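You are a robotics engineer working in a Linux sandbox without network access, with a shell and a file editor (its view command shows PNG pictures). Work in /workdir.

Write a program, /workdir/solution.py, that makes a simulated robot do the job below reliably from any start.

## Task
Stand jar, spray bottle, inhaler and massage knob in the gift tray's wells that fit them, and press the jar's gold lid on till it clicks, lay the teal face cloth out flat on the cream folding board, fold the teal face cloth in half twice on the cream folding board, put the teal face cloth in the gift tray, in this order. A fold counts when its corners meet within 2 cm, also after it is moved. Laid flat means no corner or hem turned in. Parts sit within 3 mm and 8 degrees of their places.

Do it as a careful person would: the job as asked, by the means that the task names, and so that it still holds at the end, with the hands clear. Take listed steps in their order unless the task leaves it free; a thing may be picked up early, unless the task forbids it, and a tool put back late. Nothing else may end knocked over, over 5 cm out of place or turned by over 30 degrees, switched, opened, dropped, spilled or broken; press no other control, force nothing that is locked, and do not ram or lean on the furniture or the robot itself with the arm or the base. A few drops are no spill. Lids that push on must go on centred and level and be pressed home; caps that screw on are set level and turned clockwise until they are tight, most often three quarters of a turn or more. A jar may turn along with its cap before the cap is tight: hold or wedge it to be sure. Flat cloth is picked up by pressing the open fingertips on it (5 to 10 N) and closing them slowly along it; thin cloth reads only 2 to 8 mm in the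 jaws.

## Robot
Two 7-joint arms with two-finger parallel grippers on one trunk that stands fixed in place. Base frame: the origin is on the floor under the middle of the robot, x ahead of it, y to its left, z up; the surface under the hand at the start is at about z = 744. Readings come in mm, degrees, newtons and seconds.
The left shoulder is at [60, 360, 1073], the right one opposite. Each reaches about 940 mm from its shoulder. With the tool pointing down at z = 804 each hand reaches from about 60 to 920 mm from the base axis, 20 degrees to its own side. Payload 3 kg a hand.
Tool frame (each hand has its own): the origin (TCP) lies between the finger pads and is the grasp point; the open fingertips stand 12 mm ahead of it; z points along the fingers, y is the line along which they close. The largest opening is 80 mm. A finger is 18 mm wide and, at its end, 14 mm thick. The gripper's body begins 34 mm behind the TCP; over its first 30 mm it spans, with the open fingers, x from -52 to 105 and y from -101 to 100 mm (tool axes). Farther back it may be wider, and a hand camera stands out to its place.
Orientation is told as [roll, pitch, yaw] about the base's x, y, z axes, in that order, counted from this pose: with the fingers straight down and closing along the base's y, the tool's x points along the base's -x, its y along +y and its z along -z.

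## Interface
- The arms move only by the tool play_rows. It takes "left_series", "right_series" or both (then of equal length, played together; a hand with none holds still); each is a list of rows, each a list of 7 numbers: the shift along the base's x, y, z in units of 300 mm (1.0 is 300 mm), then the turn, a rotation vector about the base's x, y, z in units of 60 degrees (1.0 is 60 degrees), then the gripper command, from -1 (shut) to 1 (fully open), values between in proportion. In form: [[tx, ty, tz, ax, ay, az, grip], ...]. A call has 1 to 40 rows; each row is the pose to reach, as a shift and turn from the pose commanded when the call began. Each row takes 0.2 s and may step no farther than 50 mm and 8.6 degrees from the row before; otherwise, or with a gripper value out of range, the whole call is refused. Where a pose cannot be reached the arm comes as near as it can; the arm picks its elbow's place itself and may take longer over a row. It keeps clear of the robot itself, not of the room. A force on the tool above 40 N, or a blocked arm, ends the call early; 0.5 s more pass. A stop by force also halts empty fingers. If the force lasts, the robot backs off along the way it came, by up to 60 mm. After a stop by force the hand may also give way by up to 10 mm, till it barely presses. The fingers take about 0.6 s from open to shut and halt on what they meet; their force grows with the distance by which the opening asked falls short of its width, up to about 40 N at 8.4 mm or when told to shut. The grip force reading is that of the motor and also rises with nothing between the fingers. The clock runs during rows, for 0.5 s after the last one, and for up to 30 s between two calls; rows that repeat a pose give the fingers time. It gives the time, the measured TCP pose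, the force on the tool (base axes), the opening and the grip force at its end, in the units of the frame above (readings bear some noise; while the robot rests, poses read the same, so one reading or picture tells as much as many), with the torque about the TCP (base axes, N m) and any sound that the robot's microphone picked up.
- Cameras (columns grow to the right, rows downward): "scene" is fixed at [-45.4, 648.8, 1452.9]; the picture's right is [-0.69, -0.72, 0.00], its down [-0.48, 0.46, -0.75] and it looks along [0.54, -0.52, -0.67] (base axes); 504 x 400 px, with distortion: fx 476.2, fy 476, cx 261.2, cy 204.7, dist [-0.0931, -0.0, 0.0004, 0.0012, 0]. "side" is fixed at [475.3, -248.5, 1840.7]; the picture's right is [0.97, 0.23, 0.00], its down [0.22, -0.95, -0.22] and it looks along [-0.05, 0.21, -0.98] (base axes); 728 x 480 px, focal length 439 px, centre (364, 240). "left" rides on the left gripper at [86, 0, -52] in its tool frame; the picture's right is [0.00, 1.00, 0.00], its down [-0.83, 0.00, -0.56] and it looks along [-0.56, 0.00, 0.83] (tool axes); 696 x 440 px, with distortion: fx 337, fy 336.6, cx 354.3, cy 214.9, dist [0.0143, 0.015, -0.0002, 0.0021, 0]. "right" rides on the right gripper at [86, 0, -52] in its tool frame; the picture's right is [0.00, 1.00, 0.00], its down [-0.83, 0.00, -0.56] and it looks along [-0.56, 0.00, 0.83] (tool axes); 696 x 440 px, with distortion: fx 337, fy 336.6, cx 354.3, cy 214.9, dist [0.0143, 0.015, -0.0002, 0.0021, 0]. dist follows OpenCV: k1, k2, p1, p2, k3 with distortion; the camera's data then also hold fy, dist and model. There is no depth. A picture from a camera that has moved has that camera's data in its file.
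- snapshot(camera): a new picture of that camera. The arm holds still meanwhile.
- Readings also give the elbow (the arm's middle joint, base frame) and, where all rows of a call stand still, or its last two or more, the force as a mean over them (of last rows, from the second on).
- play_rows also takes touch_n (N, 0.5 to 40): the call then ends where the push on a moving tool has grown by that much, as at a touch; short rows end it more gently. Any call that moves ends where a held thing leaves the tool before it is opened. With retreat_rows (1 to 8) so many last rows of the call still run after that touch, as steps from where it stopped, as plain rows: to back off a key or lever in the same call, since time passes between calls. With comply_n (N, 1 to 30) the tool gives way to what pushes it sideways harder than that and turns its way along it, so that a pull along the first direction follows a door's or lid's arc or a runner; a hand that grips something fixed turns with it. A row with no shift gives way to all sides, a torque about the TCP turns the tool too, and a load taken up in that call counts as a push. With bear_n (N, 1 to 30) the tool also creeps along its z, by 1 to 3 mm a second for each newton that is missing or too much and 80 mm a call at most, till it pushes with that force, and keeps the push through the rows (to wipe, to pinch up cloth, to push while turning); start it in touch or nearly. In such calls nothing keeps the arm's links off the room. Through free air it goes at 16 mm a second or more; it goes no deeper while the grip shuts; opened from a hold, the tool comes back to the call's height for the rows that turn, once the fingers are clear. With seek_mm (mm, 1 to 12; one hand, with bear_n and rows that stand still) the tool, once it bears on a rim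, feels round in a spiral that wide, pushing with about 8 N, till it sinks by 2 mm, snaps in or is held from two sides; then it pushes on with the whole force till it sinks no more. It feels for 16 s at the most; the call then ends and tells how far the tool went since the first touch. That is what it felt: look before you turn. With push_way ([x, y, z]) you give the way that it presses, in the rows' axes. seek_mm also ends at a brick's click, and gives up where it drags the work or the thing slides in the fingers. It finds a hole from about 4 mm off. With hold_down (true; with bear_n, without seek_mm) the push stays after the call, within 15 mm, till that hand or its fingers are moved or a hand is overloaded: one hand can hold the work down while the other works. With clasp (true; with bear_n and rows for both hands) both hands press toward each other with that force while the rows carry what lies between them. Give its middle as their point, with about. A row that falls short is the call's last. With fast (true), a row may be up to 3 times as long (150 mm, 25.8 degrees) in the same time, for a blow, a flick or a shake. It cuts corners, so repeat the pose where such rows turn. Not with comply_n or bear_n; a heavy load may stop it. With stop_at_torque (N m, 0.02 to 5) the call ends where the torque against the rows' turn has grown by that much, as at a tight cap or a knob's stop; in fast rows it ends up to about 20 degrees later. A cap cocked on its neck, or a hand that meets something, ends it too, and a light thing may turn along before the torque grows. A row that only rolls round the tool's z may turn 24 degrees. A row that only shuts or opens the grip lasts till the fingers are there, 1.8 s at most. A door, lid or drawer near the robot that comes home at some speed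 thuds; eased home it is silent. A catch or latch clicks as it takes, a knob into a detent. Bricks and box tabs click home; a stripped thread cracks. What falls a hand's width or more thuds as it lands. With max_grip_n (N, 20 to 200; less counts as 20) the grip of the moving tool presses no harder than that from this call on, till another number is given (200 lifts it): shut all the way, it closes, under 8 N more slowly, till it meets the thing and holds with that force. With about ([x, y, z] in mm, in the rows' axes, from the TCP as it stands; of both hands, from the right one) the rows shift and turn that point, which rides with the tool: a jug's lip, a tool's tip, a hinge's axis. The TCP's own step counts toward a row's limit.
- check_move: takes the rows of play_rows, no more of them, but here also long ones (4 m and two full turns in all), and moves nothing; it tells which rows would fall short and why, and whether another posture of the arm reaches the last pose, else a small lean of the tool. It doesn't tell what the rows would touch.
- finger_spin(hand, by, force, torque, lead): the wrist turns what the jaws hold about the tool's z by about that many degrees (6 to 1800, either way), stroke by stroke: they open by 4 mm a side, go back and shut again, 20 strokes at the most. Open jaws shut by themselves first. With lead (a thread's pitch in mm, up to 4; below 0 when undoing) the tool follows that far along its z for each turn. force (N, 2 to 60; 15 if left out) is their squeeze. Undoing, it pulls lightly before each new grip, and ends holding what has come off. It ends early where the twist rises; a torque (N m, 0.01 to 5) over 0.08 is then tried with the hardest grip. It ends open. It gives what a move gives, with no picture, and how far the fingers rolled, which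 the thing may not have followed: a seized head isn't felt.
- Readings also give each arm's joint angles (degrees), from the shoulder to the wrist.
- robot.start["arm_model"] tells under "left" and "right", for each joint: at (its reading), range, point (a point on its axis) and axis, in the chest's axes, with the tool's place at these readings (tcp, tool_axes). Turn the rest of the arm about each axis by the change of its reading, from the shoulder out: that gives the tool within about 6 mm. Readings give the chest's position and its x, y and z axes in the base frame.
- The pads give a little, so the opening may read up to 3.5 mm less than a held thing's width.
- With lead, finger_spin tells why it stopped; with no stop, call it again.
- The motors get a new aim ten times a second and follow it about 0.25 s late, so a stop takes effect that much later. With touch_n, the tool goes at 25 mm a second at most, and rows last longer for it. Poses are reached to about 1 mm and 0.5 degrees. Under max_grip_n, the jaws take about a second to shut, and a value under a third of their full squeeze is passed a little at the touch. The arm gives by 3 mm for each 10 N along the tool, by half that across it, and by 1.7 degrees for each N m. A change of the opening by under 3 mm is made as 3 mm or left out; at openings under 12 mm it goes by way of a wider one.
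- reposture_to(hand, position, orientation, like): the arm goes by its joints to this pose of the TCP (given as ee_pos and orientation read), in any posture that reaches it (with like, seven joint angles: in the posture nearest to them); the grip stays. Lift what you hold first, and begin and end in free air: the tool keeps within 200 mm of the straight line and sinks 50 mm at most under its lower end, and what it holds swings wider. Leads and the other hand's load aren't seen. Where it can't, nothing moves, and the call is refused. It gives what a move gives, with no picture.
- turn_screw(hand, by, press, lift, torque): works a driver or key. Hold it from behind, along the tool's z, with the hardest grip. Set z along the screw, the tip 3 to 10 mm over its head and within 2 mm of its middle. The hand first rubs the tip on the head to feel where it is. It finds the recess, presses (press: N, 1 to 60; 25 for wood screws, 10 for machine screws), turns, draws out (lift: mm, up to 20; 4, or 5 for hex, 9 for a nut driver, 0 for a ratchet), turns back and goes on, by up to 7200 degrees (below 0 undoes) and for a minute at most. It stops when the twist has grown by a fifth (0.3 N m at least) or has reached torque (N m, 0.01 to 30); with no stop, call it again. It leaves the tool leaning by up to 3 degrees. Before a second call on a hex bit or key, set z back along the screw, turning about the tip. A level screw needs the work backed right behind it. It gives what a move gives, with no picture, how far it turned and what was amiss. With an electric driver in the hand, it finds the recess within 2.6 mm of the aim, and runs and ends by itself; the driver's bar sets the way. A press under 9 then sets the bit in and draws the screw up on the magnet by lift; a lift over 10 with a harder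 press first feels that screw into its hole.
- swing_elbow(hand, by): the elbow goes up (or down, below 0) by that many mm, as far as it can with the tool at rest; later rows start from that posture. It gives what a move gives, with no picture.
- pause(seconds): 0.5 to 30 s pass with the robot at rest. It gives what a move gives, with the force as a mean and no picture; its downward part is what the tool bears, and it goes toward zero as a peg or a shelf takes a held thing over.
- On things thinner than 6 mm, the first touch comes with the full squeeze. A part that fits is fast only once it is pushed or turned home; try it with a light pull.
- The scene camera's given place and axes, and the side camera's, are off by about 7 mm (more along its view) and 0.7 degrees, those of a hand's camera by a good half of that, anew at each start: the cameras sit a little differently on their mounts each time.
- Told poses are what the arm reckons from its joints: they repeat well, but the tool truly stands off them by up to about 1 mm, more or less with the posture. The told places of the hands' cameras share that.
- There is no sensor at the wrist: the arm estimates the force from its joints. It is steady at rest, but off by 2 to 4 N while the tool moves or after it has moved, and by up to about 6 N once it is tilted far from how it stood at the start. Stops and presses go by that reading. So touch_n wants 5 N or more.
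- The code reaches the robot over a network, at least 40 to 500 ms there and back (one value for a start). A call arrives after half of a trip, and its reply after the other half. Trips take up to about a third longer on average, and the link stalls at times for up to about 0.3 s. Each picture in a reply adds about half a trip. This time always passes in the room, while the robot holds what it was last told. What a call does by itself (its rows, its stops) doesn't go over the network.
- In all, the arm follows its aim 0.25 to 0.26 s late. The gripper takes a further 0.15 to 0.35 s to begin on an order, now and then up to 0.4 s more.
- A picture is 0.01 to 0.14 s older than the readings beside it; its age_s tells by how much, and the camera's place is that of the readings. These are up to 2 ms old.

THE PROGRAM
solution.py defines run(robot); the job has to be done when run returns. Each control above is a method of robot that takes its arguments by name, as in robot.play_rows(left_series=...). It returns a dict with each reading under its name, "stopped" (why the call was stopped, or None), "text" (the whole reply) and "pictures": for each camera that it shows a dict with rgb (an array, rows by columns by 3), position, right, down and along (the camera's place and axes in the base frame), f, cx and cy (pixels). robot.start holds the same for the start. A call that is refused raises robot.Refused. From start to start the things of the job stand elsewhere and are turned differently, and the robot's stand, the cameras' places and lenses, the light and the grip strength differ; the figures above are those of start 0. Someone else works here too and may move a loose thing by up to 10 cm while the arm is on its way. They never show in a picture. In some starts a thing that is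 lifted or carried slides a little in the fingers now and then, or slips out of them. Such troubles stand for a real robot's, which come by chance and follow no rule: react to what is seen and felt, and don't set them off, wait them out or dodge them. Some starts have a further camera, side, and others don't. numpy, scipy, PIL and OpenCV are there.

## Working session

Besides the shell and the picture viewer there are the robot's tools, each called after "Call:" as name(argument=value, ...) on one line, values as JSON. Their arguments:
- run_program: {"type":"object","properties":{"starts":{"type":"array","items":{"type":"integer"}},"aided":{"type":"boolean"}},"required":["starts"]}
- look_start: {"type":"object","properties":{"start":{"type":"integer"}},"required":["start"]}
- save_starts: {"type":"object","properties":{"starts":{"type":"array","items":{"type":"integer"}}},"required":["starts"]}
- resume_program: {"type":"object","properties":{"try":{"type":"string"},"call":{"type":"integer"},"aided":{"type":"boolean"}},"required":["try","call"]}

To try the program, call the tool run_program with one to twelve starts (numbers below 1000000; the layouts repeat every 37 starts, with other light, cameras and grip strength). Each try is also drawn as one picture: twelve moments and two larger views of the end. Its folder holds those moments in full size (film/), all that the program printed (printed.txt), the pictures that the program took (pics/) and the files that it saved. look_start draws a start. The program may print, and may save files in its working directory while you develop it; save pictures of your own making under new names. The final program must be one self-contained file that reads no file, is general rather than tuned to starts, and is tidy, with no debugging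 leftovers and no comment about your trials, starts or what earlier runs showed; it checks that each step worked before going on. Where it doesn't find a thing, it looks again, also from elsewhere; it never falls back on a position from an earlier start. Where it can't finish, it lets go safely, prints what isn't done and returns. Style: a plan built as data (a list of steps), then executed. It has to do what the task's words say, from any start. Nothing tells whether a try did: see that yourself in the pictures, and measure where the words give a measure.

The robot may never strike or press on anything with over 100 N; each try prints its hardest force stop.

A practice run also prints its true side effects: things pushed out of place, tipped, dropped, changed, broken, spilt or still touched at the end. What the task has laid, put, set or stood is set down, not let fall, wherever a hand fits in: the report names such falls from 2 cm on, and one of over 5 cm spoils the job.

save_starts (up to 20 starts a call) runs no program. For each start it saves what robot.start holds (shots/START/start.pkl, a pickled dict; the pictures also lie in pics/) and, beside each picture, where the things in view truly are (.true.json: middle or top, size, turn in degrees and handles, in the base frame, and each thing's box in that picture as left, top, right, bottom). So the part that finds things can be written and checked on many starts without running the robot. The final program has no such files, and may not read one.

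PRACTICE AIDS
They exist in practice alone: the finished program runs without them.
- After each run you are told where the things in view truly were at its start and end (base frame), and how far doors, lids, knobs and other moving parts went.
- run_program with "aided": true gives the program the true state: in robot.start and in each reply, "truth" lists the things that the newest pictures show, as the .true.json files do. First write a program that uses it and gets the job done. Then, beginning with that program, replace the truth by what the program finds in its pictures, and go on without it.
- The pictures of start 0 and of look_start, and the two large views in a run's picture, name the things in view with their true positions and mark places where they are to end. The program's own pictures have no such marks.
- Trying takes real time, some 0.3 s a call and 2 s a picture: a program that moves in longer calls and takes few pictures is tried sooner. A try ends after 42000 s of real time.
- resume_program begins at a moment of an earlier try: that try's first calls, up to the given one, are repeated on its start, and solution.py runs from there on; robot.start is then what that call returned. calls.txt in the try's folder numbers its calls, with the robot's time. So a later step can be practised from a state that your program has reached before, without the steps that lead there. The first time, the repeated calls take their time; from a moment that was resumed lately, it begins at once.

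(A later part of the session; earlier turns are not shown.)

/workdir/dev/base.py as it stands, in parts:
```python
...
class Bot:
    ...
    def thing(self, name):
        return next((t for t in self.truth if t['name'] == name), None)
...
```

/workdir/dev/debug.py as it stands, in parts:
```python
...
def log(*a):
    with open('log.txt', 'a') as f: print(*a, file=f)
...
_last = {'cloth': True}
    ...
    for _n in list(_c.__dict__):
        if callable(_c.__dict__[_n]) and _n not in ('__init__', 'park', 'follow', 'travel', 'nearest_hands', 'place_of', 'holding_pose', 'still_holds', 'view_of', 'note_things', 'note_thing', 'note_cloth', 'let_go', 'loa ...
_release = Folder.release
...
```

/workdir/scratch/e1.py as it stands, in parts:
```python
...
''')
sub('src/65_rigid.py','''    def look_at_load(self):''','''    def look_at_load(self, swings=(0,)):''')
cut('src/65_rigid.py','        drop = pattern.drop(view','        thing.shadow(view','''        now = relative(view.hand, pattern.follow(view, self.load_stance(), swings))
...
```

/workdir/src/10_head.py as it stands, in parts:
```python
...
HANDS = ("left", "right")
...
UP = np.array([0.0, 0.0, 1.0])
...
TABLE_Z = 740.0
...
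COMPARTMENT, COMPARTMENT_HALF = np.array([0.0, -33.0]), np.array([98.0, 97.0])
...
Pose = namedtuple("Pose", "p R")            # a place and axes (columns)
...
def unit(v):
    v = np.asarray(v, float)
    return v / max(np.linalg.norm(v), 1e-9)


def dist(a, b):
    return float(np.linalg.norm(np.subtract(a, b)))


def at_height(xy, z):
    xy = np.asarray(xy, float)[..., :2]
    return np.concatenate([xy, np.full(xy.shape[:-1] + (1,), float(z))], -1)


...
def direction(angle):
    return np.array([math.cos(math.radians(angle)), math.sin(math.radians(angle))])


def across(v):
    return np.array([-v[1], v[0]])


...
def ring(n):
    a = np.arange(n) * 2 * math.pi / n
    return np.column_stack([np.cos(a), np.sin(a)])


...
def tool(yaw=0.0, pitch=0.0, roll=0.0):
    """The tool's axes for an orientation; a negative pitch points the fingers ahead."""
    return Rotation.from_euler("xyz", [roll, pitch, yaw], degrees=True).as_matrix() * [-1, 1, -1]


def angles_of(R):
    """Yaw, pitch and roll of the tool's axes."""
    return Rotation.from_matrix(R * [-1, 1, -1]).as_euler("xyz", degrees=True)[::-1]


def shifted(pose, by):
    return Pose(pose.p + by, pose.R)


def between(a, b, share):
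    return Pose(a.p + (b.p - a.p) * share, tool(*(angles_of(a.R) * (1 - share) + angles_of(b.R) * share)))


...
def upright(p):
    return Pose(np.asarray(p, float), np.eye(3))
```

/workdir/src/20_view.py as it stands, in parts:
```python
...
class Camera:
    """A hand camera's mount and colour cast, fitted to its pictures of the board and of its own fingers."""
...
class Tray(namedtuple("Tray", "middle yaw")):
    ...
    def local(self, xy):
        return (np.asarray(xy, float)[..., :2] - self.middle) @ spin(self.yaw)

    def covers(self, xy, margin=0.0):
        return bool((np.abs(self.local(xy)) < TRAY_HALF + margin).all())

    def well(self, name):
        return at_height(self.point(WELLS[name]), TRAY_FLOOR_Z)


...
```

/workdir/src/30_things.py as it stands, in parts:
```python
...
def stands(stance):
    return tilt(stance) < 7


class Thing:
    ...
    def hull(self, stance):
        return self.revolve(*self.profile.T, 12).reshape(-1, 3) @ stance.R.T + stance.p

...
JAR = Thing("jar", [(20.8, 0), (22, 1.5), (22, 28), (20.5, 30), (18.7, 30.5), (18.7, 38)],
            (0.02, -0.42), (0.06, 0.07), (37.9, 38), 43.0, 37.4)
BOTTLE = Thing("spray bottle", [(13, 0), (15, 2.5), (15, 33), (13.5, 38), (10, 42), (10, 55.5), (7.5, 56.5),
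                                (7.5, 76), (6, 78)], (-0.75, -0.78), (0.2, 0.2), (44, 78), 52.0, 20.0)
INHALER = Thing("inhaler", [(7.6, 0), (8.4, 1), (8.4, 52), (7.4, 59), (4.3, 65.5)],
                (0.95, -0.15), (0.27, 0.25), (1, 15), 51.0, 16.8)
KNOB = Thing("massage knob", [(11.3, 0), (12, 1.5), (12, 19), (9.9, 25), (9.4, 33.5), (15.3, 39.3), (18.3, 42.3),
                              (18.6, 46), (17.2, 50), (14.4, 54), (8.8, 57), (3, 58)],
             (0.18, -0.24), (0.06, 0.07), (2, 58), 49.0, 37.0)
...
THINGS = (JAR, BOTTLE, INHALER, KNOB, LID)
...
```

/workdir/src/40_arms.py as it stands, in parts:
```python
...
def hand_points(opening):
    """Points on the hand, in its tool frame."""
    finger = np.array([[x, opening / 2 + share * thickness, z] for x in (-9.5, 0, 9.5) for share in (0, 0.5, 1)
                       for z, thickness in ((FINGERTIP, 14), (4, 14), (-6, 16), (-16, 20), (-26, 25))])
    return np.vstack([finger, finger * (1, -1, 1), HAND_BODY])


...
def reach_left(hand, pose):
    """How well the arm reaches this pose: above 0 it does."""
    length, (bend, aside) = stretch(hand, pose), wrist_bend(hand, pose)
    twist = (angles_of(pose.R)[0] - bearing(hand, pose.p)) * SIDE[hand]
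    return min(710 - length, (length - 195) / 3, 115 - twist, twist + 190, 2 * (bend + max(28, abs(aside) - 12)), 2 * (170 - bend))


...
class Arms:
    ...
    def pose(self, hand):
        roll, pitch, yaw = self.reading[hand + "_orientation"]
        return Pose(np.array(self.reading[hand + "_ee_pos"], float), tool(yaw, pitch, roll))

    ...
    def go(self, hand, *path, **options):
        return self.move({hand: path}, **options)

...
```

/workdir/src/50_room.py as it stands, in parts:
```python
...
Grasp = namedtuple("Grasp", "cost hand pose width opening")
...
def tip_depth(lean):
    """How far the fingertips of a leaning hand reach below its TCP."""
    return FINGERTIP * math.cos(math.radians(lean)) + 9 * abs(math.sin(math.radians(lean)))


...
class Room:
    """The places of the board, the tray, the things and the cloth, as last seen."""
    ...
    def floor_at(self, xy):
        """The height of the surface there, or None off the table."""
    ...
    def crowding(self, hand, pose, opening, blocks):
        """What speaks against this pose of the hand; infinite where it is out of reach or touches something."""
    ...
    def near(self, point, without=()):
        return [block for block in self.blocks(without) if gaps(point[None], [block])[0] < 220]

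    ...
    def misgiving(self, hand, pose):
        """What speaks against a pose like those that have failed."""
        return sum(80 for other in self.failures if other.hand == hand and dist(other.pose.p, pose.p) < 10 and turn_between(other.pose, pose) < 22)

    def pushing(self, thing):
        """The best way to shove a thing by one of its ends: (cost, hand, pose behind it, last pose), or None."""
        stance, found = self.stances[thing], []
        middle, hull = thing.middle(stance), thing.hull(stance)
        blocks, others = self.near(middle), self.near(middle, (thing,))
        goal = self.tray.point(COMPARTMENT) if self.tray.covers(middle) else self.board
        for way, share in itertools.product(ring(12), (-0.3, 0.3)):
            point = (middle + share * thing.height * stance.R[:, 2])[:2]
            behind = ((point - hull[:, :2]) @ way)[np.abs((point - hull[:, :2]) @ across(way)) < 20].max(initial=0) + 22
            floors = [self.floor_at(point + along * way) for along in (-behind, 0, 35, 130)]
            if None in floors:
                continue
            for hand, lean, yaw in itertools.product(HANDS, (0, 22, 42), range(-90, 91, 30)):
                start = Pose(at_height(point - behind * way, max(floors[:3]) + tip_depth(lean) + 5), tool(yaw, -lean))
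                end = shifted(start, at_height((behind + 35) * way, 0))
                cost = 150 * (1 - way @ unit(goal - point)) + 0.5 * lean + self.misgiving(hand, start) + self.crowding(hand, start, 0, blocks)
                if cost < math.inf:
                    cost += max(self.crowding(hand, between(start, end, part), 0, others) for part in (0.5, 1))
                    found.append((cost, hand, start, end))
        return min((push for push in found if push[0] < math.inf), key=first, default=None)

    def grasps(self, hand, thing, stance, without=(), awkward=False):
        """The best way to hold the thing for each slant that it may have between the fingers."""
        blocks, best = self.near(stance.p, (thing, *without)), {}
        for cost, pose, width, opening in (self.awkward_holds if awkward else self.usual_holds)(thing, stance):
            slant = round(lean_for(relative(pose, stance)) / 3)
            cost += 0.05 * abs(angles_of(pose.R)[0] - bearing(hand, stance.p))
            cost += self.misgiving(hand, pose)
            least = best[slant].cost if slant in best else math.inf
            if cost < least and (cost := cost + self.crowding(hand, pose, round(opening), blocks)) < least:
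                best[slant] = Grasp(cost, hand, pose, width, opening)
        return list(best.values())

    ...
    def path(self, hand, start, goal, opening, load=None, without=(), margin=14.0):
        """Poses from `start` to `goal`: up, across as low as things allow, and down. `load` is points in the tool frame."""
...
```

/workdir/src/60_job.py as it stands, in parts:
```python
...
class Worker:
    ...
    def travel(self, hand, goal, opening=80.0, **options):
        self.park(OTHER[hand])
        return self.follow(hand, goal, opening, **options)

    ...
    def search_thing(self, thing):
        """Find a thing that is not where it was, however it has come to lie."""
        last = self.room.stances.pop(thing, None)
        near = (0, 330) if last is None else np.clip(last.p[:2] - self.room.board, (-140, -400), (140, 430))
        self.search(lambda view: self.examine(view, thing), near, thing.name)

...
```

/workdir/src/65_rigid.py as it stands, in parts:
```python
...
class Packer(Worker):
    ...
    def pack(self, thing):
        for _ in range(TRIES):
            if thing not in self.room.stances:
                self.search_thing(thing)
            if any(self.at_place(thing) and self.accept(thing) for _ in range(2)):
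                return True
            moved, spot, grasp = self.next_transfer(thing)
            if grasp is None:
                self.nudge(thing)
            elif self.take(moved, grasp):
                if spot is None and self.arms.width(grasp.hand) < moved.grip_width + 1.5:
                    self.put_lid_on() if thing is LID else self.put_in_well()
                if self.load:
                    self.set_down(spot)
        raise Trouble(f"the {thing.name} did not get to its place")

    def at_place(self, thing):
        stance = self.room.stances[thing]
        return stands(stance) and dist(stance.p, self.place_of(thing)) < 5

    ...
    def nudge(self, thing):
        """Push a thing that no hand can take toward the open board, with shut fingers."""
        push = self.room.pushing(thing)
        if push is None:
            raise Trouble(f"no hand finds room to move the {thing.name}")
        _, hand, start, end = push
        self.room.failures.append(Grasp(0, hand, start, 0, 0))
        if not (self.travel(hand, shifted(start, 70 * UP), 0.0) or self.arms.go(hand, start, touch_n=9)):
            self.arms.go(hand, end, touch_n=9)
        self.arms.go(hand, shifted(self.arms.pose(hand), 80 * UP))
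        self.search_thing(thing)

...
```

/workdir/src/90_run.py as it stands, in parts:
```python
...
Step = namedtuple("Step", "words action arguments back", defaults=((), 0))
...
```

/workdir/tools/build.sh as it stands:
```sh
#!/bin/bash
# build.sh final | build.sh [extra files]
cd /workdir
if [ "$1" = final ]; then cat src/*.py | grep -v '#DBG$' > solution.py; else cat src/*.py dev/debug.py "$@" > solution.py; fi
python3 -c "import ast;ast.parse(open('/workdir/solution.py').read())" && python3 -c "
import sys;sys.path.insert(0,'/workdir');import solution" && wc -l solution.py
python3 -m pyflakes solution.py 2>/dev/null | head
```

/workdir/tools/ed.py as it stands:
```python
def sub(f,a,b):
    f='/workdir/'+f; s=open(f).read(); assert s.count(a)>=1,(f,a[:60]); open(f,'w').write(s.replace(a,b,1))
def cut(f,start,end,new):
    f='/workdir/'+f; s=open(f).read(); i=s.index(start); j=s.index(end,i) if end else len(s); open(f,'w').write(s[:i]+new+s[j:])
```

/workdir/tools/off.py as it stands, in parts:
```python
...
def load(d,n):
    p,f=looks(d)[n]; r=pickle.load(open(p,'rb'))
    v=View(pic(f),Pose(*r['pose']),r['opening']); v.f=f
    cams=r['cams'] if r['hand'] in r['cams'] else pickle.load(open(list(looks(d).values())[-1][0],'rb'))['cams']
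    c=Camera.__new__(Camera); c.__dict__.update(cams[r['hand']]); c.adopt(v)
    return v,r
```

```bash
cd /workdir && python3 - <<'E'
import sys; sys.path.insert(0,'tools')
from ed import *
f='src/50_room.py'
cut(f,'    def pushing(self, thing):','    def grasps(self','''    def landings(self, thing, share, way):
        """Where a fingertip may come down to shove a thing: behind it, or else on its back. (cost, point, length of the stroke)"""
        stance = self.stances[thing]
        point = stance.p + share * thing.height * stance.R[:, 2]
        offsets = (point - thing.hull(stance))[:, :2]
        behind = (offsets @ way)[np.abs(offsets @ across(way)) < 20].max(initial=0) + 22
        floors = [self.floor_at(point[:2] + along * way) for along in (-behind, 0, 35, 130)]
        if None not in floors:
            yield 0, at_height(point[:2] - behind * way, max(floors[:3]) + 5), behind + 35
        radius = np.interp(share * thing.height, *thing.profile.T[::-1])
        top = thing.hull(stance)[:, 2].max() if stands(stance) else point[2] + radius
        if floors[-1] is not None:
            for part, depth in itertools.product((1.2, 0.6, 0.2, -0.1, -0.4), (3.5, 12)):
                yield 300 - 100 * part - 3 * depth, at_height(point[:2] - part * radius * way, top - depth), part * radius + 40

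    def pushing(self, thing):
        """The best way to shove a thing by one of its ends: (cost, hand, first pose, last pose), or None."""
        middle, found = thing.middle(self.stances[thing]), []
        blocks, others = self.near(middle), self.near(middle, (thing,))
        goal = self.tray.point(COMPARTMENT) if self.tray.covers(middle) else self.board
        for way, share in itertools.product(ring(12), (0.2, 0.8)):
            for (penalty, point, stroke), hand, lean, yaw in itertools.product(
                    self.landings(thing, share, way), HANDS, (0, 22, 32, 37), range(-90, 91, 30)):
                start = Pose(point + tip_depth(lean) * UP, tool(yaw, -lean))
                end = shifted(start, at_height(stroke * way, 0))
                cost = penalty + 150 * (1 - way @ unit(goal - middle[:2])) + 0.5 * lean + self.misgiving(hand, start)
                least = min(found, key=first, default=[math.inf])[0]
                if cost < least and (cost := cost + self.crowding(hand, start, 0, others if penalty else blocks)) < least:
                    found.append((cost + max(self.crowding(hand, between(start, end, part), 0, others) for part in (0.5, 1)), hand, start, end))
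        return min((push for push in found if push[0] < math.inf), key=first, default=None)

''')
f='src/65_rigid.py'
cut(f,'        _, hand, start, end = push\n','        self.search_thing(thing)\n\n    def take','''        arms, (_, hand, start, end) = self.arms, push
        self.room.failures.append(Grasp(0, hand, start, 0, 0))
        if not (self.travel(hand, shifted(start, 70 * UP), 0.0) or arms.go(hand, shifted(start, 45 * UP))):
            arms.go(hand, start, touch_n=6)
            arms.go(hand, Pose(at_height(end.p, arms.pose(hand).p[2]), end.R), touch_n=15)
        arms.go(hand, shifted(arms.pose(hand), 80 * UP))
''')
E
cat > scratch/t100.py <<'E'
import sys; sys.path.insert(0,'/workdir/tools')
from off import *
def room(run,n):
    v,r=load('/workdir/runs/'+run,n); R=Room(r['board']); R.tray=Tray(*r['tray']); return R
def lying(th,mid,tl,hd):
    a=np.array([*(math.sin(math.radians(tl))*direction(hd)),math.cos(math.radians(tl))]); x=unit(np.cross(a,UP)); Rm=np.column_stack([x,np.cross(a,x),a]); return Pose(np.array(mid)-th.height/2*a,Rm)
def show(R,th):
    t=time.time(); p=R.pushing(th); print(th.name,th.middle(R.stances[th]),'wall',R.wall.round(), p and (round(p[0]),p[1],p[2].p,angles_of(p[2].R).round(),p[3].p-p[2].p),round(time.time()-t,1))
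R=room('044_start127',45)
for x in (737,733,725,715,705,695,685,670):
    R.stances={BOTTLE:lying(BOTTLE,[x,648.6,752.5],82.3,-85)}; show(R,BOTTLE)
for x in (742,735,728,720,700):
    R.stances={INHALER:lying(INHALER,[x,648.6,748.4],90,-85)}; show(R,INHALER)
for x in (733,725,715):
    R.stances={KNOB:lying(KNOB,[x,648.6,755],83,-85)}; show(R,KNOB)
R=room('044_start131',380); R.stances={t:upright(R.tray.well(t.name)) for t in (JAR,BOTTLE,INHALER)}; R.stances[KNOB]=lying(KNOB,[605.3,-375.4,766.5],106.2,169.1); print(R.tray,R.tray.local([605.3,-375.4])); show(R,KNOB)
E
python3 scratch/t100.py
```

```text
spray bottle [737.  648.6 752.5] wall 750.0 None 2.5
spray bottle [733.  648.6 752.5] wall 750.0 None 2.7
spray bottle [725.  648.6 752.5] wall 750.0 (392, 'left', array([722.98, 689.7 , 775.81]), array([  0., -32.,   0.]), array([  0., -58.,   0.])) 2.7
spray bottle [715.  648.6 752.5] wall 750.0 (223, 'left', array([712.98, 689.7 , 775.81]), array([  0., -32.,   0.]), array([  0., -58.,   0.])) 2.0
spray bottle [705.  648.6 752.5] wall 750.0 (174, 'left', array([702.98, 689.7 , 766.86]), array([  0., -22.,   0.]), array([  0., -58.,   0.])) 1.1
spray bottle [695.  648.6 752.5] wall 750.0 (155, 'left', array([701.98, 687.29, 766.86]), array([  0., -22.,   0.]), array([-29.  , -50.23,   0.  ])) 1.0
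spray bottle [685.  648.6 752.5] wall 750.0 (155, 'left', array([691.98, 687.29, 766.86]), array([  0., -22.,   0.]), array([-29.  , -50.23,   0.  ])) 0.9
spray bottle [670.  648.6 752.5] wall 750.0 (145, 'left', array([676.98, 687.29, 764.36]), array([0., 0., 0.]), array([-29.  , -50.23,   0.  ])) 0.9
inhaler [742.  648.6 748.4] wall 750.0 None 2.2
inhaler [735.  648.6 748.4] wall 750.0 None 2.2
inhaler [728.  648.6 748.4] wall 750.0 None 2.7
inhaler [720.  648.6 748.4] wall 750.0 None 2.8
inhaler [700.  648.6 748.4] wall 750.0 (181, 'left', array([703.33, 676.9 , 767.8 ]), array([  0., -22.,   0.]), array([-25.04, -43.37,   0.  ])) 1.0
massage knob [733.  648.6 755. ] wall 750.0 (441, 'left', array([728.11, 627.7 , 787.08]), array([  0., -37.,   0.]), array([-28.25, -16.31,   0.  ])) 2.6
massage knob [725.  648.6 755. ] wall 750.0 (311, 'left', array([726.51, 653.55, 787.08]), array([  0., -37.,   0.]), array([  0.  , -62.15,   0.  ])) 2.2
massage knob [715.  648.6 755. ] wall 750.0 (195, 'left', array([716.51, 653.55, 778.53]), array([  0., -32.,   0.]), array([  0.  , -62.15,   0.  ])) 1.4
Tray(middle=array([ 560.38, -304.76]), yaw=np.float64(-94.61962011154074)) [66.8  50.46]
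massage knob [ 605.3 -375.4  766.5] wall 852.0 (155, 'right', array([ 634.18, -385.76,  783.35]), array([60.,  0.,  0.]), array([-47.11,  27.2 ,   0.  ])) 1.7
```

```bash
cd /workdir && python3 - <<'E'
import sys; sys.path.insert(0,'tools')
from ed import *
f='src/50_room.py'
sub(f,'''        goal = self.tray.point(COMPARTMENT) if self.tray.covers(middle) else self.board
''','''        goal = self.tray.point(COMPARTMENT) if self.tray.covers(middle) else \\
            self.board if middle[0] < self.wall - 110 else np.array([self.board[0], middle[1]])
''')
sub(f,"150 * (1 - way @ unit(goal - middle[:2]))","400 * (1 - way @ unit(goal - middle[:2]))")
E
cat >> scratch/t100.py <<'E'
R=room('044_start127',45); R.stances={BOTTLE:lying(BOTTLE,[733,648.6,752.5],82.3,-79)}
for pen,pt,st in R.landings(BOTTLE,0.2,np.array([-1,0.])):
    P=Pose(pt+tip_depth(37)*UP,tool(0,-37)); pts=P.p+hand_points(0)@P.R.T
    print(pen,pt,reach_left('left',P),pts[:,0].max(),pts[:,2].min(),R.crowding('left',P,0,R.near(pt,(BOTTLE,))))
E
python3 scratch/t100.py
```

```text
spray bottle [737.  648.6 752.5] wall 750.0 None 2.4
spray bottle [733.  648.6 752.5] wall 750.0 None 2.6
spray bottle [725.  648.6 752.5] wall 750.0 (372, 'left', array([716.98, 671.7 , 775.81]), array([  0., -32.,   0.]), array([-34.,   0.,   0.])) 1.9
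spray bottle [715.  648.6 752.5] wall 750.0 (307, 'left', array([715.98, 671.7 , 775.81]), array([  0., -32.,   0.]), array([-43.,   0.,   0.])) 1.4
spray bottle [705.  648.6 752.5] wall 750.0 (224, 'left', array([716.02, 625.5 , 774.58]), array([  0., -32.,   0.]), array([-49.,   0.,   0.])) 0.9
spray bottle [695.  648.6 752.5] wall 750.0 (166, 'left', array([706.02, 625.5 , 765.63]), array([  0., -22.,   0.]), array([-49.,   0.,   0.])) 0.7
spray bottle [685.  648.6 752.5] wall 750.0 (155, 'left', array([700.98, 671.7 , 766.86]), array([  0., -22.,   0.]), array([-58.,   0.,   0.])) 0.7
spray bottle [670.  648.6 752.5] wall 750.0 (145, 'left', array([681.02, 625.5 , 763.14]), array([0., 0., 0.]), array([-49.,   0.,   0.])) 0.8
inhaler [742.  648.6 748.4] wall 750.0 None 2.2
inhaler [735.  648.6 748.4] wall 750.0 None 2.2
inhaler [728.  648.6 748.4] wall 750.0 None 2.9
inhaler [720.  648.6 748.4] wall 750.0 None 3.2
inhaler [700.  648.6 748.4] wall 750.0 (209, 'left', array([708.37, 668.18, 767.8 ]), array([  0., -22.,   0.]), array([-50.08,   0.  ,   0.  ])) 0.5
massage knob [733.  648.6 755. ] wall 750.0 (409, 'left', array([727.12, 631.4 , 787.08]), array([  0., -37.,   0.]), array([-32.62,   0.  ,   0.  ])) 1.3
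massage knob [725.  648.6 755. ] wall 750.0 (347, 'left', array([724.66, 631.4 , 787.08]), array([  0., -37.,   0.]), array([-38.15,   0.  ,   0.  ])) 1.4
massage knob [715.  648.6 755. ] wall 750.0 (291, 'left', array([714.66, 631.4 , 778.53]), array([  0., -32.,   0.]), array([-38.15,   0.  ,   0.  ])) 1.0
Tray(middle=array([ 560.38, -304.76]), yaw=np.float64(-94.61962011154074)) [66.8  50.46]
massage knob [ 605.3 -375.4  766.5] wall 852.0 (162, 'right', array([ 634.18, -385.76,  783.35]), array([60.,  0.,  0.]), array([-47.11,  27.2 ,   0.  ])) 2.1
169.5 [746.58 671.36 760.86] 45.29570988054434 762.2263294216418 739.6195404514292 inf
144.0 [746.58 671.36 752.36] 44.392074871359995 762.2263294216418 731.1195404514292 inf
229.5 [737.58 671.36 760.86] 43.09661054066274 753.2263294216418 739.6195404514292 inf
204.0 [737.58 671.36 752.36] 42.16302701667772 753.2263294216418 731.1195404514292 inf
269.5 [731.58 671.36 760.86] 41.66157592233782 747.2263294216418 739.6195404514292 inf
244.0 [731.58 671.36 752.36] 40.708585935150694 747.2263294216418 731.1195404514292 inf
299.5 [727.08 671.36 760.86] 40.60061366702499 742.7263294216418 739.6195404514292 inf
274.0 [727.08 671.36 752.36] 39.633321342508054 742.7263294216418 731.1195404514292 inf
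329.5 [722.58 671.36 760.86] 39.55219484109381 738.2263294216418 739.6195404514292 inf
304.0 [722.58 671.36 752.36] 38.57079287955983 738.2263294216418 731.1195404514292 inf
```

```bash
cd /workdir && python3 - <<'E'
import sys; sys.path.insert(0,'tools')
from ed import *
f='src/50_room.py'
sub(f,"else point[2] + radius\n","else max(point[2], TABLE_Z + radius) + radius\n")
sub(f,"(0, 22, 32, 37), range(-90, 91, 30)","(0, 22, 30, 35, 37), range(-90, 91, 30)")
sub(f,"(3.5, 12)):","(4, 9, 14)):")
E
python3 scratch/t100.py | head -17
python3 - <<'E'
import pickle
r=pickle.load(open('/workdir/runs/044_start127/v045.pkl','rb'))
print([t for t in r['truth'] if 'bottle' in t['name']])
E
```

```text
spray bottle [737.  648.6 752.5] wall 750.0 (541, 'left', array([728.98, 671.7 , 781.  ]), array([  0., -37.,   0.]), array([-34.,   0.,   0.])) 4.2
spray bottle [733.  648.6 752.5] wall 750.0 (430, 'left', array([724.98, 671.7 , 780.99]), array([  0., -35.,   0.]), array([-34.,   0.,   0.])) 8.2
spray bottle [725.  648.6 752.5] wall 750.0 (357, 'left', array([716.98, 671.7 , 775.89]), array([  0., -30.,   0.]), array([-34.,   0.,   0.])) 7.0
spray bottle [715.  648.6 752.5] wall 750.0 (287, 'left', array([715.98, 671.7 , 775.89]), array([  0., -30.,   0.]), array([-43.,   0.,   0.])) 4.4
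spray bottle [705.  648.6 752.5] wall 750.0 (204, 'left', array([716.02, 625.5 , 774.03]), array([  0., -30.,   0.]), array([-49.,   0.,   0.])) 1.3
spray bottle [695.  648.6 752.5] wall 750.0 (168, 'left', array([710.98, 671.7 , 775.89]), array([  0., -30.,   0.]), array([-58.,   0.,   0.])) 1.6
spray bottle [685.  648.6 752.5] wall 750.0 (149, 'left', array([700.98, 671.7 , 770.5 ]), array([  0., -22.,   0.]), array([-58.,   0.,   0.])) 1.4
spray bottle [670.  648.6 752.5] wall 750.0 (146, 'left', array([685.98, 671.7 , 768.  ]), array([0., 0., 0.]), array([-58.,   0.,   0.])) 1.6
inhaler [742.  648.6 748.4] wall 750.0 None 10.9
inhaler [735.  648.6 748.4] wall 750.0 None 8.8
inhaler [728.  648.6 748.4] wall 750.0 None 6.5
inhaler [720.  648.6 748.4] wall 750.0 (449, 'left', array([717.45, 668.18, 767.69]), array([  0., -30.,   0.]), array([-39.16,   0.  ,   0.  ])) 8.0
inhaler [700.  648.6 748.4] wall 750.0 (207, 'left', array([708.37, 668.18, 767.3 ]), array([  0., -22.,   0.]), array([-50.08,   0.  ,   0.  ])) 2.0
massage knob [733.  648.6 755. ] wall 750.0 (405, 'left', array([727.12, 631.4 , 787.92]), array([  0., -37.,   0.]), array([-32.62,   0.  ,   0.  ])) 5.0
massage knob [725.  648.6 755. ] wall 750.0 (339, 'left', array([719.12, 631.4 , 782.91]), array([  0., -35.,   0.]), array([-32.62,   0.  ,   0.  ])) 8.0
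massage knob [715.  648.6 755. ] wall 750.0 (284, 'left', array([720.2 , 631.4 , 782.91]), array([  0., -35.,   0.]), array([-43.69,   0.  ,   0.  ])) 2.3
Tray(middle=array([ 560.38, -304.76]), yaw=np.float64(-94.61962011154074)) [66.8  50.46]
[{'name': 'sealed spray bottle', 'centre': [731.0, 649.0, 755.0], 'size': [30.0, 30.0, 78.0], 'yaw': 17.0, 'tilt': 90, 'foot_top_z': [734.0, 776.0]}]
```

```bash
cd /workdir && cat > dev/resume2.py <<'E'

# resume in the packing phase: the state comes from the earlier try whose pictures show this clock
import glob as _glob, os as _os
_run_all = run
_NAMES = dict(zip(['green balm jar','sealed spray bottle','white inhaler stick','wooden massage knob','gold lid'], THINGS))
def run(robot):
    if robot.start['clock'] < 1: return _run_all(robot)
    s = robot.start; found = None
    for d in sorted(_glob.glob('/workdir/runs/*'), reverse=True):
        if _os.path.realpath(d) == _os.getcwd(): continue
        recs = sorted((_pickle.load(open(f, 'rb')) for f in _glob.glob(d + '/v*.pkl')), key=lambda r: r.get('clock', 0))
        for r in recs:
            if r['tray'] and dist(r['pose'][0], s[r['hand'] + '_ee_pos']) < 1.0 and abs(r.get('clock', 0) - s['clock']) < 1:
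                found = r; break
        if found: break
    log('resumed from', d, s['clock'])
    global PLAN
    def restore(self):
        for h, c in found['cams'].items():
            self.arms.cameras[h] = Camera.__new__(Camera); self.arms.cameras[h].__dict__.update(c)
        self.room = Room(found['board']); self.room.tray = Tray(*found['tray'])
        self.arms.opening = {h: s[h + '_width'] for h in HANDS}
        T = {t['name']: t for r in recs if r['clock'] <= found['clock'] for t in r['truth'] or []}
        for name, thing in _NAMES.items():
            t = T[name]
            if t.get('tilt', 0) < 10:
                self.room.stances[thing] = upright([*t['centre'][:2], t['centre'][2] - thing.height / 2])
                if self.at_place(thing): self.placed.add(thing)
        self.arms.sounds.append('snap')
        return True
    steps = PLAN
    PLAN = [Step('restore', restore, ()), *[st for st in steps[1:5] if st.arguments[0].name in _last.get('only', ('spray bottle', 'massage knob'))][:1]]
    def choose(self):
        PLAN[2:] = [st for st in steps[1:5] if st.arguments[0] not in self.placed][:1]
        return True
    PLAN = [Step('restore', restore, ()), Step('choose', choose, ()), steps[1]]
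    _last['limit'] = s['clock'] + 300
    _run_all(robot)
E
sed -i "s/'see_box', 'see_tips',/'see_box', 'see_tips', 'see_stack',/" dev/debug.py; tools/build.sh dev/resume2.py
```

```text
2422 solution.py
```

Call:
resume_program(try="044_start127", call=45, aided=true)

```text
start 127: the program ran to its end; ended at 364 s after 139 calls; force stops 0; side effects: none; picture: runs/045_start127/film.png
truly, at the start (base frame, mm): brown gift tray middle [573.0, 6.0, 755.0], turned -93.0 degrees; green balm jar middle [636.0, 685.0, 759.0], turned 16.0 degrees; sealed spray bottle middle [638.0, 775.0, 779.0], turned -116.0 degrees; white inhaler stick middle [587.0, 623.0, 773.0], turned -24.0 degrees; wooden massage knob middle [483.0, 560.0, 769.0], turned 67.0 degrees; gold lid middle [655.0, 594.0, 748.0], turned 138.0 degrees; teal face cloth middle [374.0, 666.0, 764.0], its own corners [[455.0, 710.0, 743.0], [388.0, 606.0, 743.0], [336.0, 548.0, 754.0], [437.0, 765.0, 743.0]], 24% lying open; cream folding board top [522.0, 325.0, 744.0], turned -90.0 degrees; gift tray top [541.0, 8.0, 744.0], turned -93.0 degrees; blue spray box middle [375.0, -235.0, 781.0], turned 0.0 degrees; purple roll-on box middle [379.0, -303.0, 781.0], turned 0.0 degrees
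truly, at the end (base frame, mm): brown gift tray middle [573.0, 5.0, 755.0], turned -93.0 degrees; green balm jar middle [674.0, 69.0, 763.0], turned -22.0 degrees; sealed spray bottle middle [671.0, 16.0, 783.0], turned 39.0 degrees; white inhaler stick middle [587.0, 623.0, 773.0], turned -24.0 degrees; wooden massage knob middle [483.0, 560.0, 769.0], turned 67.0 degrees; gold lid middle [654.0, 581.0, 748.0], turned 134.0 degrees; teal face cloth middle [374.0, 666.0, 764.0], its own corners [[455.0, 710.0, 743.0], [388.0, 606.0, 743.0], [336.0, 548.0, 754.0], [437.0, 765.0, 743.0]], 24% lying open; cream folding board top [522.0, 325.0, 744.0], turned -90.0 degrees; gift tray top [540.0, 7.0, 744.0], turned -93.0 degrees; red inhaler box middle [379.0, -439.0, 781.0], turned 0.0 degrees; yellow balm box middle [375.0, -371.0, 781.0], turned 0.0 degrees; purple roll-on box middle [379.0, -303.0, 781.0], turned 0.0 degrees; small brown order carton left bottom flap middle [323.0, -590.0, 748.0], turned to 0.0 degrees (shut 90.0, open 0.0); small brown order carton left wall middle [410.0, -590.0, 748.0], turned to 2.0 degrees (shut 90.0, open 0.0); small brown order carton front bottom flap middle [319.0, -615.0, 742.0], turned to 0.0 degrees (shut 90.0, open 0.0); small brown order carton middle [410.0, -615.0, 742.0], turned -90.0 degrees
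truly, parts that move: small brown order carton left bottom flap turns from 90 (shut) to 0 (open) degrees: 0 at the start, 0 to 0 on the way, 0 at the end; small brown order carton left wall turns from 90 (shut) to 0 (open) degrees: 2 at the start, 2 to 2 on the way, 2 at the end; small brown order carton left top flap turns from 90 (shut) to 0 (open) degrees: 0 at the start, 0 to 0 on the way, 0 at the end; small brown order carton front bottom flap turns from 90 (shut) to 0 (open) degrees: 0 at the start, 0 to 0 on the way, 0 at the end
```

```bash
cd /workdir && grep -v "^#.* look\|^[<>] \(search\|examine\)" runs/045_start127/log.txt | sed 's/ J\[[^]]*\]//' | cut -c1-190 | head -110
```

```text
resumed from /workdir/runs/044_start127 68.5
> pack spray bottle
#1 [70.7 +5s] 7  L [556.0, 654.0, 960.7] [-0.4, 22.1, 0.0] w80.0 g0.1 F[-0.3, -0.3, -0.4] 
#3 [74.3 +8s] 8  L [668.4, 619.5, 944.9] [0.5, -8.0, 22.9] w80.0 g0.0 F[1.1, 1.0, 0.4] 
examine 2.5984138743114924 [733.1 649.5 753.3] 82.87884059165928 -78.77067314143702
> next_transfer spray bottle
< next_transfer (spray bottle, None, None)
> nudge spray bottle
#5 [85.2 +23s] 7  L [722.4, 672.2, 851.4] [-0.2, -35.1, 0.0] w0.0 g26.8 F[0.4, 1.7, -1.6] 
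#6 [86.1 +5s] 2  L [722.4, 672.2, 825.8] [-0.3, -35.1, 0.1] w0.0 g26.0 F[2.4, 0.7, 1.9] 
#7 [88.9 +12s] 3 {'touch_n': 6} L [723.3, 672.6, 785.0] [0.3, -35.1, -0.3] w0.0 g26.5 F[1.3, 0.5, 2.4] stopped in row 3 (left hand): the force on the tool changed by as much as was asked; th
#8 [90.8 +9s] 2 {'touch_n': 15} L [688.5, 672.1, 784.8] [-0.1, -35.1, 0.0] w0.0 g26.3 F[1.0, 0.3, 1.6] 
#9 [92.2 +4s] 4  L [688.2, 671.5, 864.1] [-0.2, -35.0, 0.1] w0.0 g26.6 F[1.5, -0.2, 1.3] 
#10 [93.4 +4s] 3  L [688.1, 672.6, 913.0] [-0.2, -35.0, 0.1] w0.0 g26.3 F[1.2, 0.1, 1.3] 
#11 [95.4 +4s] 7  L [606.2, 687.4, 985.2] [0.5, 2.0, 0.4] w79.6 g0.1 F[0.8, 1.6, -0.2] 
#13 [98.6 +10s] 6  L [662.1, 620.3, 945.5] [-0.2, -7.8, 23.2] w79.6 g0.1 F[1.9, 0.8, 0.9] 
examine 2.548800187284752 [725.4 649.1 754.4] 86.39345137827853 -77.81757735426295
< nudge None
> next_transfer spray bottle
< next_transfer (spray bottle, None, None)
> nudge spray bottle
#15 [110.3 +29s] 7  L [714.4, 671.9, 841.7] [-0.1, -30.0, 0.1] w0.0 g26.2 F[0.7, 0.8, 1.3] 
#16 [111.3 +3s] 2  L [714.4, 671.9, 815.3] [-0.2, -30.0, 0.1] w0.0 g26.6 F[1.0, -0.2, 0.4] 
#17 [113.4 +6s] 3 {'touch_n': 6} L [713.9, 672.1, 784.6] [0.3, -30.0, -0.1] w0.0 g26.5 F[1.3, 0.3, -0.6] stopped in row 3 (left hand): the force on the tool changed by as much as was asked; 
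#18 [115.3 +8s] 2 {'touch_n': 15} L [680.8, 672.3, 784.9] [-0.2, -30.0, 0.2] w0.0 g26.5 F[1.6, 1.5, -0.5] 
#19 [116.7 +4s] 4  L [680.9, 671.8, 864.8] [-0.2, -29.9, 0.1] w0.0 g27.2 F[1.3, -0.1, 1.1] 
#20 [117.9 +5s] 3  L [681.0, 672.1, 925.4] [-0.2, -29.9, 0.1] w0.0 g27.0 F[0.2, -0.2, 0.9] 
#21 [119.8 +7s] 6  L [606.1, 687.4, 984.7] [0.2, 2.0, -0.1] w79.6 g0.1 F[2.5, 0.7, 0.7] 
#23 [123.1 +11s] 6  L [661.9, 620.5, 945.6] [-0.3, -8.1, 23.5] w79.6 g0.0 F[1.7, 1.2, -0.4] 
examine 2.562795215672717 [725.6 649.3 754.3] 89.42573180605919 -75.928099173717
< nudge None
> next_transfer spray bottle
< next_transfer (spray bottle, None, None)
> nudge spray bottle
#25 [135.7 +44s] 7  L [713.4, 672.6, 845.5] [0.2, -30.0, 0.0] w0.0 g26.3 F[0.5, -1.4, 1.7] 
#26 [136.8 +5s] 2  L [713.8, 671.5, 821.0] [0.2, -30.0, 0.0] w0.0 g26.8 F[1.9, 0.5, 1.3] 
#27 [139.2 +9s] 3 {'touch_n': 6} L [714.5, 672.7, 784.6] [-0.3, -29.9, -0.2] w0.0 g26.9 F[1.3, -0.7, 2.1] stopped in row 3 (left hand): the force on the tool changed by as much as was asked;
#28 [141.2 +9s] 2 {'touch_n': 15} L [680.0, 671.5, 784.8] [0.0, -30.0, 0.0] w0.0 g26.6 F[0.9, 1.1, 0.1] 
#29 [142.5 +5s] 4  L [679.3, 671.3, 864.2] [0.0, -29.9, 0.1] w0.0 g26.6 F[2.1, 1.0, 0.6] 
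#30 [143.8 +4s] 3  L [679.5, 671.2, 925.1] [0.0, -29.9, 0.1] w0.0 g26.3 F[1.1, 0.9, 0.3] 
#31 [145.7 +8s] 6  L [606.0, 687.5, 985.7] [0.1, 1.7, 0.2] w80.0 g0.1 F[1.4, 0.0, 0.1] 
#33 [148.9 +11s] 6  L [660.7, 619.1, 944.8] [0.1, -8.1, 23.2] w80.0 g0.2 F[0.8, -0.8, -0.7] 
examine 2.4318638237915637 [719.2 646.3 762.1] 103.09318073668484 -65.58707598829874
< nudge None
> next_transfer spray bottle
< next_transfer (spray bottle, None, None)
> nudge spray bottle
#35 [158.5 +35s] 7  L [727.4, 667.8, 859.2] [0.1, -36.8, -0.1] w0.0 g26.2 F[0.0, -0.4, -0.5] 
#36 [159.5 +5s] 2  L [728.3, 666.2, 833.1] [0.0, -37.2, 0.0] w0.0 g26.1 F[2.1, 0.1, 0.3] 
#37 [161.9 +9s] 3 {'touch_n': 6} L [728.0, 668.5, 787.4] [0.0, -36.6, 0.0] w0.0 g26.2 F[1.5, -0.4, -0.8] 
#38 [164.8 +9s] 3 {'touch_n': 15} L [669.7, 666.4, 788.9] [0.0, -37.2, -0.1] w0.0 g26.7 F[1.3, 1.8, -0.5] 
#39 [166.2 +4s] 4  L [669.8, 666.1, 868.2] [0.0, -37.1, 0.0] w0.0 g26.6 F[0.4, 2.0, 0.1] 
#40 [167.3 +4s] 3  L [669.4, 665.8, 912.6] [-0.1, -37.1, 0.0] w0.0 g26.7 F[2.2, 0.6, -0.1] 
#41 [169.3 +9s] 7  L [606.6, 682.0, 985.5] [-0.1, 1.7, 0.1] w79.6 g0.1 F[0.5, 0.0, -0.8] 
#43 [173.3 +15s] 6  L [660.9, 617.8, 945.0] [0.2, -7.8, 23.3] w79.6 g0.1 F[1.0, 0.9, -0.8] 
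examine 2.477000967371322 [721.1 647.7 757.5] 94.68994995976472 -70.23290092315676
< nudge None
> next_transfer spray bottle
< next_transfer (spray bottle, None, None)
> nudge spray bottle
#45 [185.1 +36s] 7  L [711.8, 670.2, 855.6] [0.1, -34.8, -0.1] w0.0 g26.3 F[0.9, 0.9, 0.7] 
#46 [186.8 +7s] 2  L [711.6, 669.2, 830.8] [0.0, -35.3, -0.1] w0.0 g26.7 F[0.8, -0.9, 0.8] 
#47 [189.2 +9s] 3 {'touch_n': 6} L [711.8, 669.8, 785.5] [0.0, -35.3, -0.1] w0.0 g26.8 F[1.5, 1.3, 0.6] 
#48 [191.3 +9s] 3 {'touch_n': 15} L [673.1, 669.3, 785.7] [0.1, -34.8, -0.2] w0.0 g26.2 F[0.3, -0.1, -0.8] 
#49 [192.7 +5s] 4  L [673.1, 669.4, 865.0] [0.1, -34.7, -0.1] w0.0 g26.4 F[2.3, 0.8, -1.0] 
#50 [193.9 +4s] 3  L [672.9, 669.2, 913.0] [0.1, -34.7, -0.1] w0.0 g26.8 F[0.8, -0.9, -0.2] 
#51 [195.9 +7s] 7  L [606.7, 685.3, 986.0] [0.0, 1.8, 0.2] w80.0 g0.1 F[1.6, -0.6, 0.1] 
#53 [198.9 +7s] 6  L [661.3, 620.6, 945.2] [-0.2, -7.7, 23.6] w80.0 g0.1 F[2.7, 0.9, 0.1] 
examine 2.5438669988333547 [725.2 649.3 754.5] 88.68391170004952 -76.5102262872458
< nudge None
> next_transfer spray bottle
< next_transfer (spray bottle, None, None)
> nudge spray bottle
#55 [213.6 +39s] 7  L [722.4, 672.1, 850.8] [0.2, -35.2, 0.0] w0.0 g26.8 F[1.5, -1.2, 0.0] 
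#56 [214.6 +4s] 2  L [722.4, 671.9, 826.2] [0.1, -35.1, 0.0] w0.0 g26.7 F[1.3, -0.7, 0.6] 
#57 [217.4 +8s] 3 {'touch_n': 6} L [723.2, 672.0, 784.8] [-0.3, -35.0, 0.2] w0.0 g26.7 F[1.8, -0.6, 2.0] stopped in row 3 (left hand): the force on the tool changed by as much as was asked; 
#58 [219.8 +10s] 3 {'touch_n': 15} L [679.3, 672.1, 783.9] [-0.2, -34.7, 0.2] w0.0 g26.7 F[0.4, -0.7, -0.4] 
#59 [221.2 +4s] 4  L [679.5, 672.0, 864.4] [-0.1, -34.6, 0.1] w0.0 g26.6 F[2.2, 0.1, -0.4] 
#60 [222.4 +5s] 3  L [678.9, 672.7, 912.6] [-0.1, -34.5, 0.1] w0.0 g26.7 F[1.9, 1.4, -0.6] 
#61 [224.4 +8s] 7  L [606.3, 686.6, 985.1] [0.1, 1.6, -0.2] w80.0 g0.0 F[1.5, 0.1, 0.9] 
#63 [227.4 +11s] 6  L [648.2, 618.2, 946.2] [0.0, -7.8, 23.7] w80.0 g0.0 F[1.8, 0.1, -0.1] 
examine 2.490184886572357 [707.5 647.9 757.5] 95.83653496191388 -72.1197380610092
< nudge None
> next_transfer spray bottle
< next_transfer (spray bottle, None, None)
> nudge spray bottle
#65 [236.1 +27s] 7  L [715.6, 661.9, 845.1] [-0.1, -29.8, -0.1] w0.0 g26.0 F[2.1, -1.2, 0.8] 
#66 [237.0 +3s] 2  L [715.8, 660.3, 821.4] [0.3, -30.2, 0.0] w0.0 g25.6 F[1.0, 1.1, 0.5] 
#67 [239.4 +8s] 3 {'touch_n': 6} L [715.6, 661.3, 775.2] [-0.3, -30.1, 0.3] w0.0 g25.7 F[1.8, 0.7, 1.2] 
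#68 [242.3 +12s] 3 {'touch_n': 15} L [666.3, 689.7, 775.2] [-0.3, -30.1, 0.3] w0.0 g26.2 F[2.9, -0.1, -0.9] 
#69 [243.7 +5s] 4  L [665.7, 690.5, 855.5] [0.3, -30.1, -0.5] w0.0 g26.0 F[1.7, 0.5, 0.3] 
#70 [244.9 +3s] 3  L [665.5, 689.9, 924.4] [0.2, -30.1, -0.4] w0.0 g26.1 F[2.0, -0.1, -0.8] 
#71 [246.7 +6s] 6  L [606.3, 684.7, 986.1] [-0.1, 2.1, 0.1] w80.0 g0.0 F[1.7, 1.4, -0.7] 
#73 [250.5 +13s] 8  L [636.6, 634.0, 950.7] [0.1, 2.2, 40.6] w80.0 g0.1 F[2.2, 0.5, 0.6] 
examine 2.5459690481263983 [666.  643.8 753. ] 85.48250629575041 -64.98791195444007
< nudge None
> next_transfer spray bottle
< next_transfer (spray bottle, [392.2 204.2 744. ], G(142,left,[115.  50.],w30/46))
> take spray bottle G(142,left,[115.  50.],w30/46)
#75 [261.0 +29s] 16  L [654.4, 669.1, 812.3] [-0.3, 49.9, 114.8] w46.0 g0.0 F[2.5, 1.0, 1.2] 
#77 [262.3 +3s] 2  L [652.4, 666.7, 787.7] [0.1, 50.2, 115.0] w46.0 g0.2 F[1.4, 1.1, 1.0] 
#78 [263.9 +4s] 2 {'touch_n': 9} L [652.9, 667.5, 762.0] [0.2, 49.5, 115.1] w46.0 g0.0 F[1.7, 1.0, 1.9] 
#79 [265.6 +6s] 1  L [652.1, 668.1, 761.7] [0.3, 49.8, 115.1] w28.0 g33.8 F[1.9, 0.7, 2.6] 
< take True
> set_down [392.2 204.2 744. ]
> carry [392.2 204.2 744. ] 25
< carry None
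> carry [392.2 204.2 744. ] 25
< carry None
> carry [482.2 204.2 744. ] 25
```

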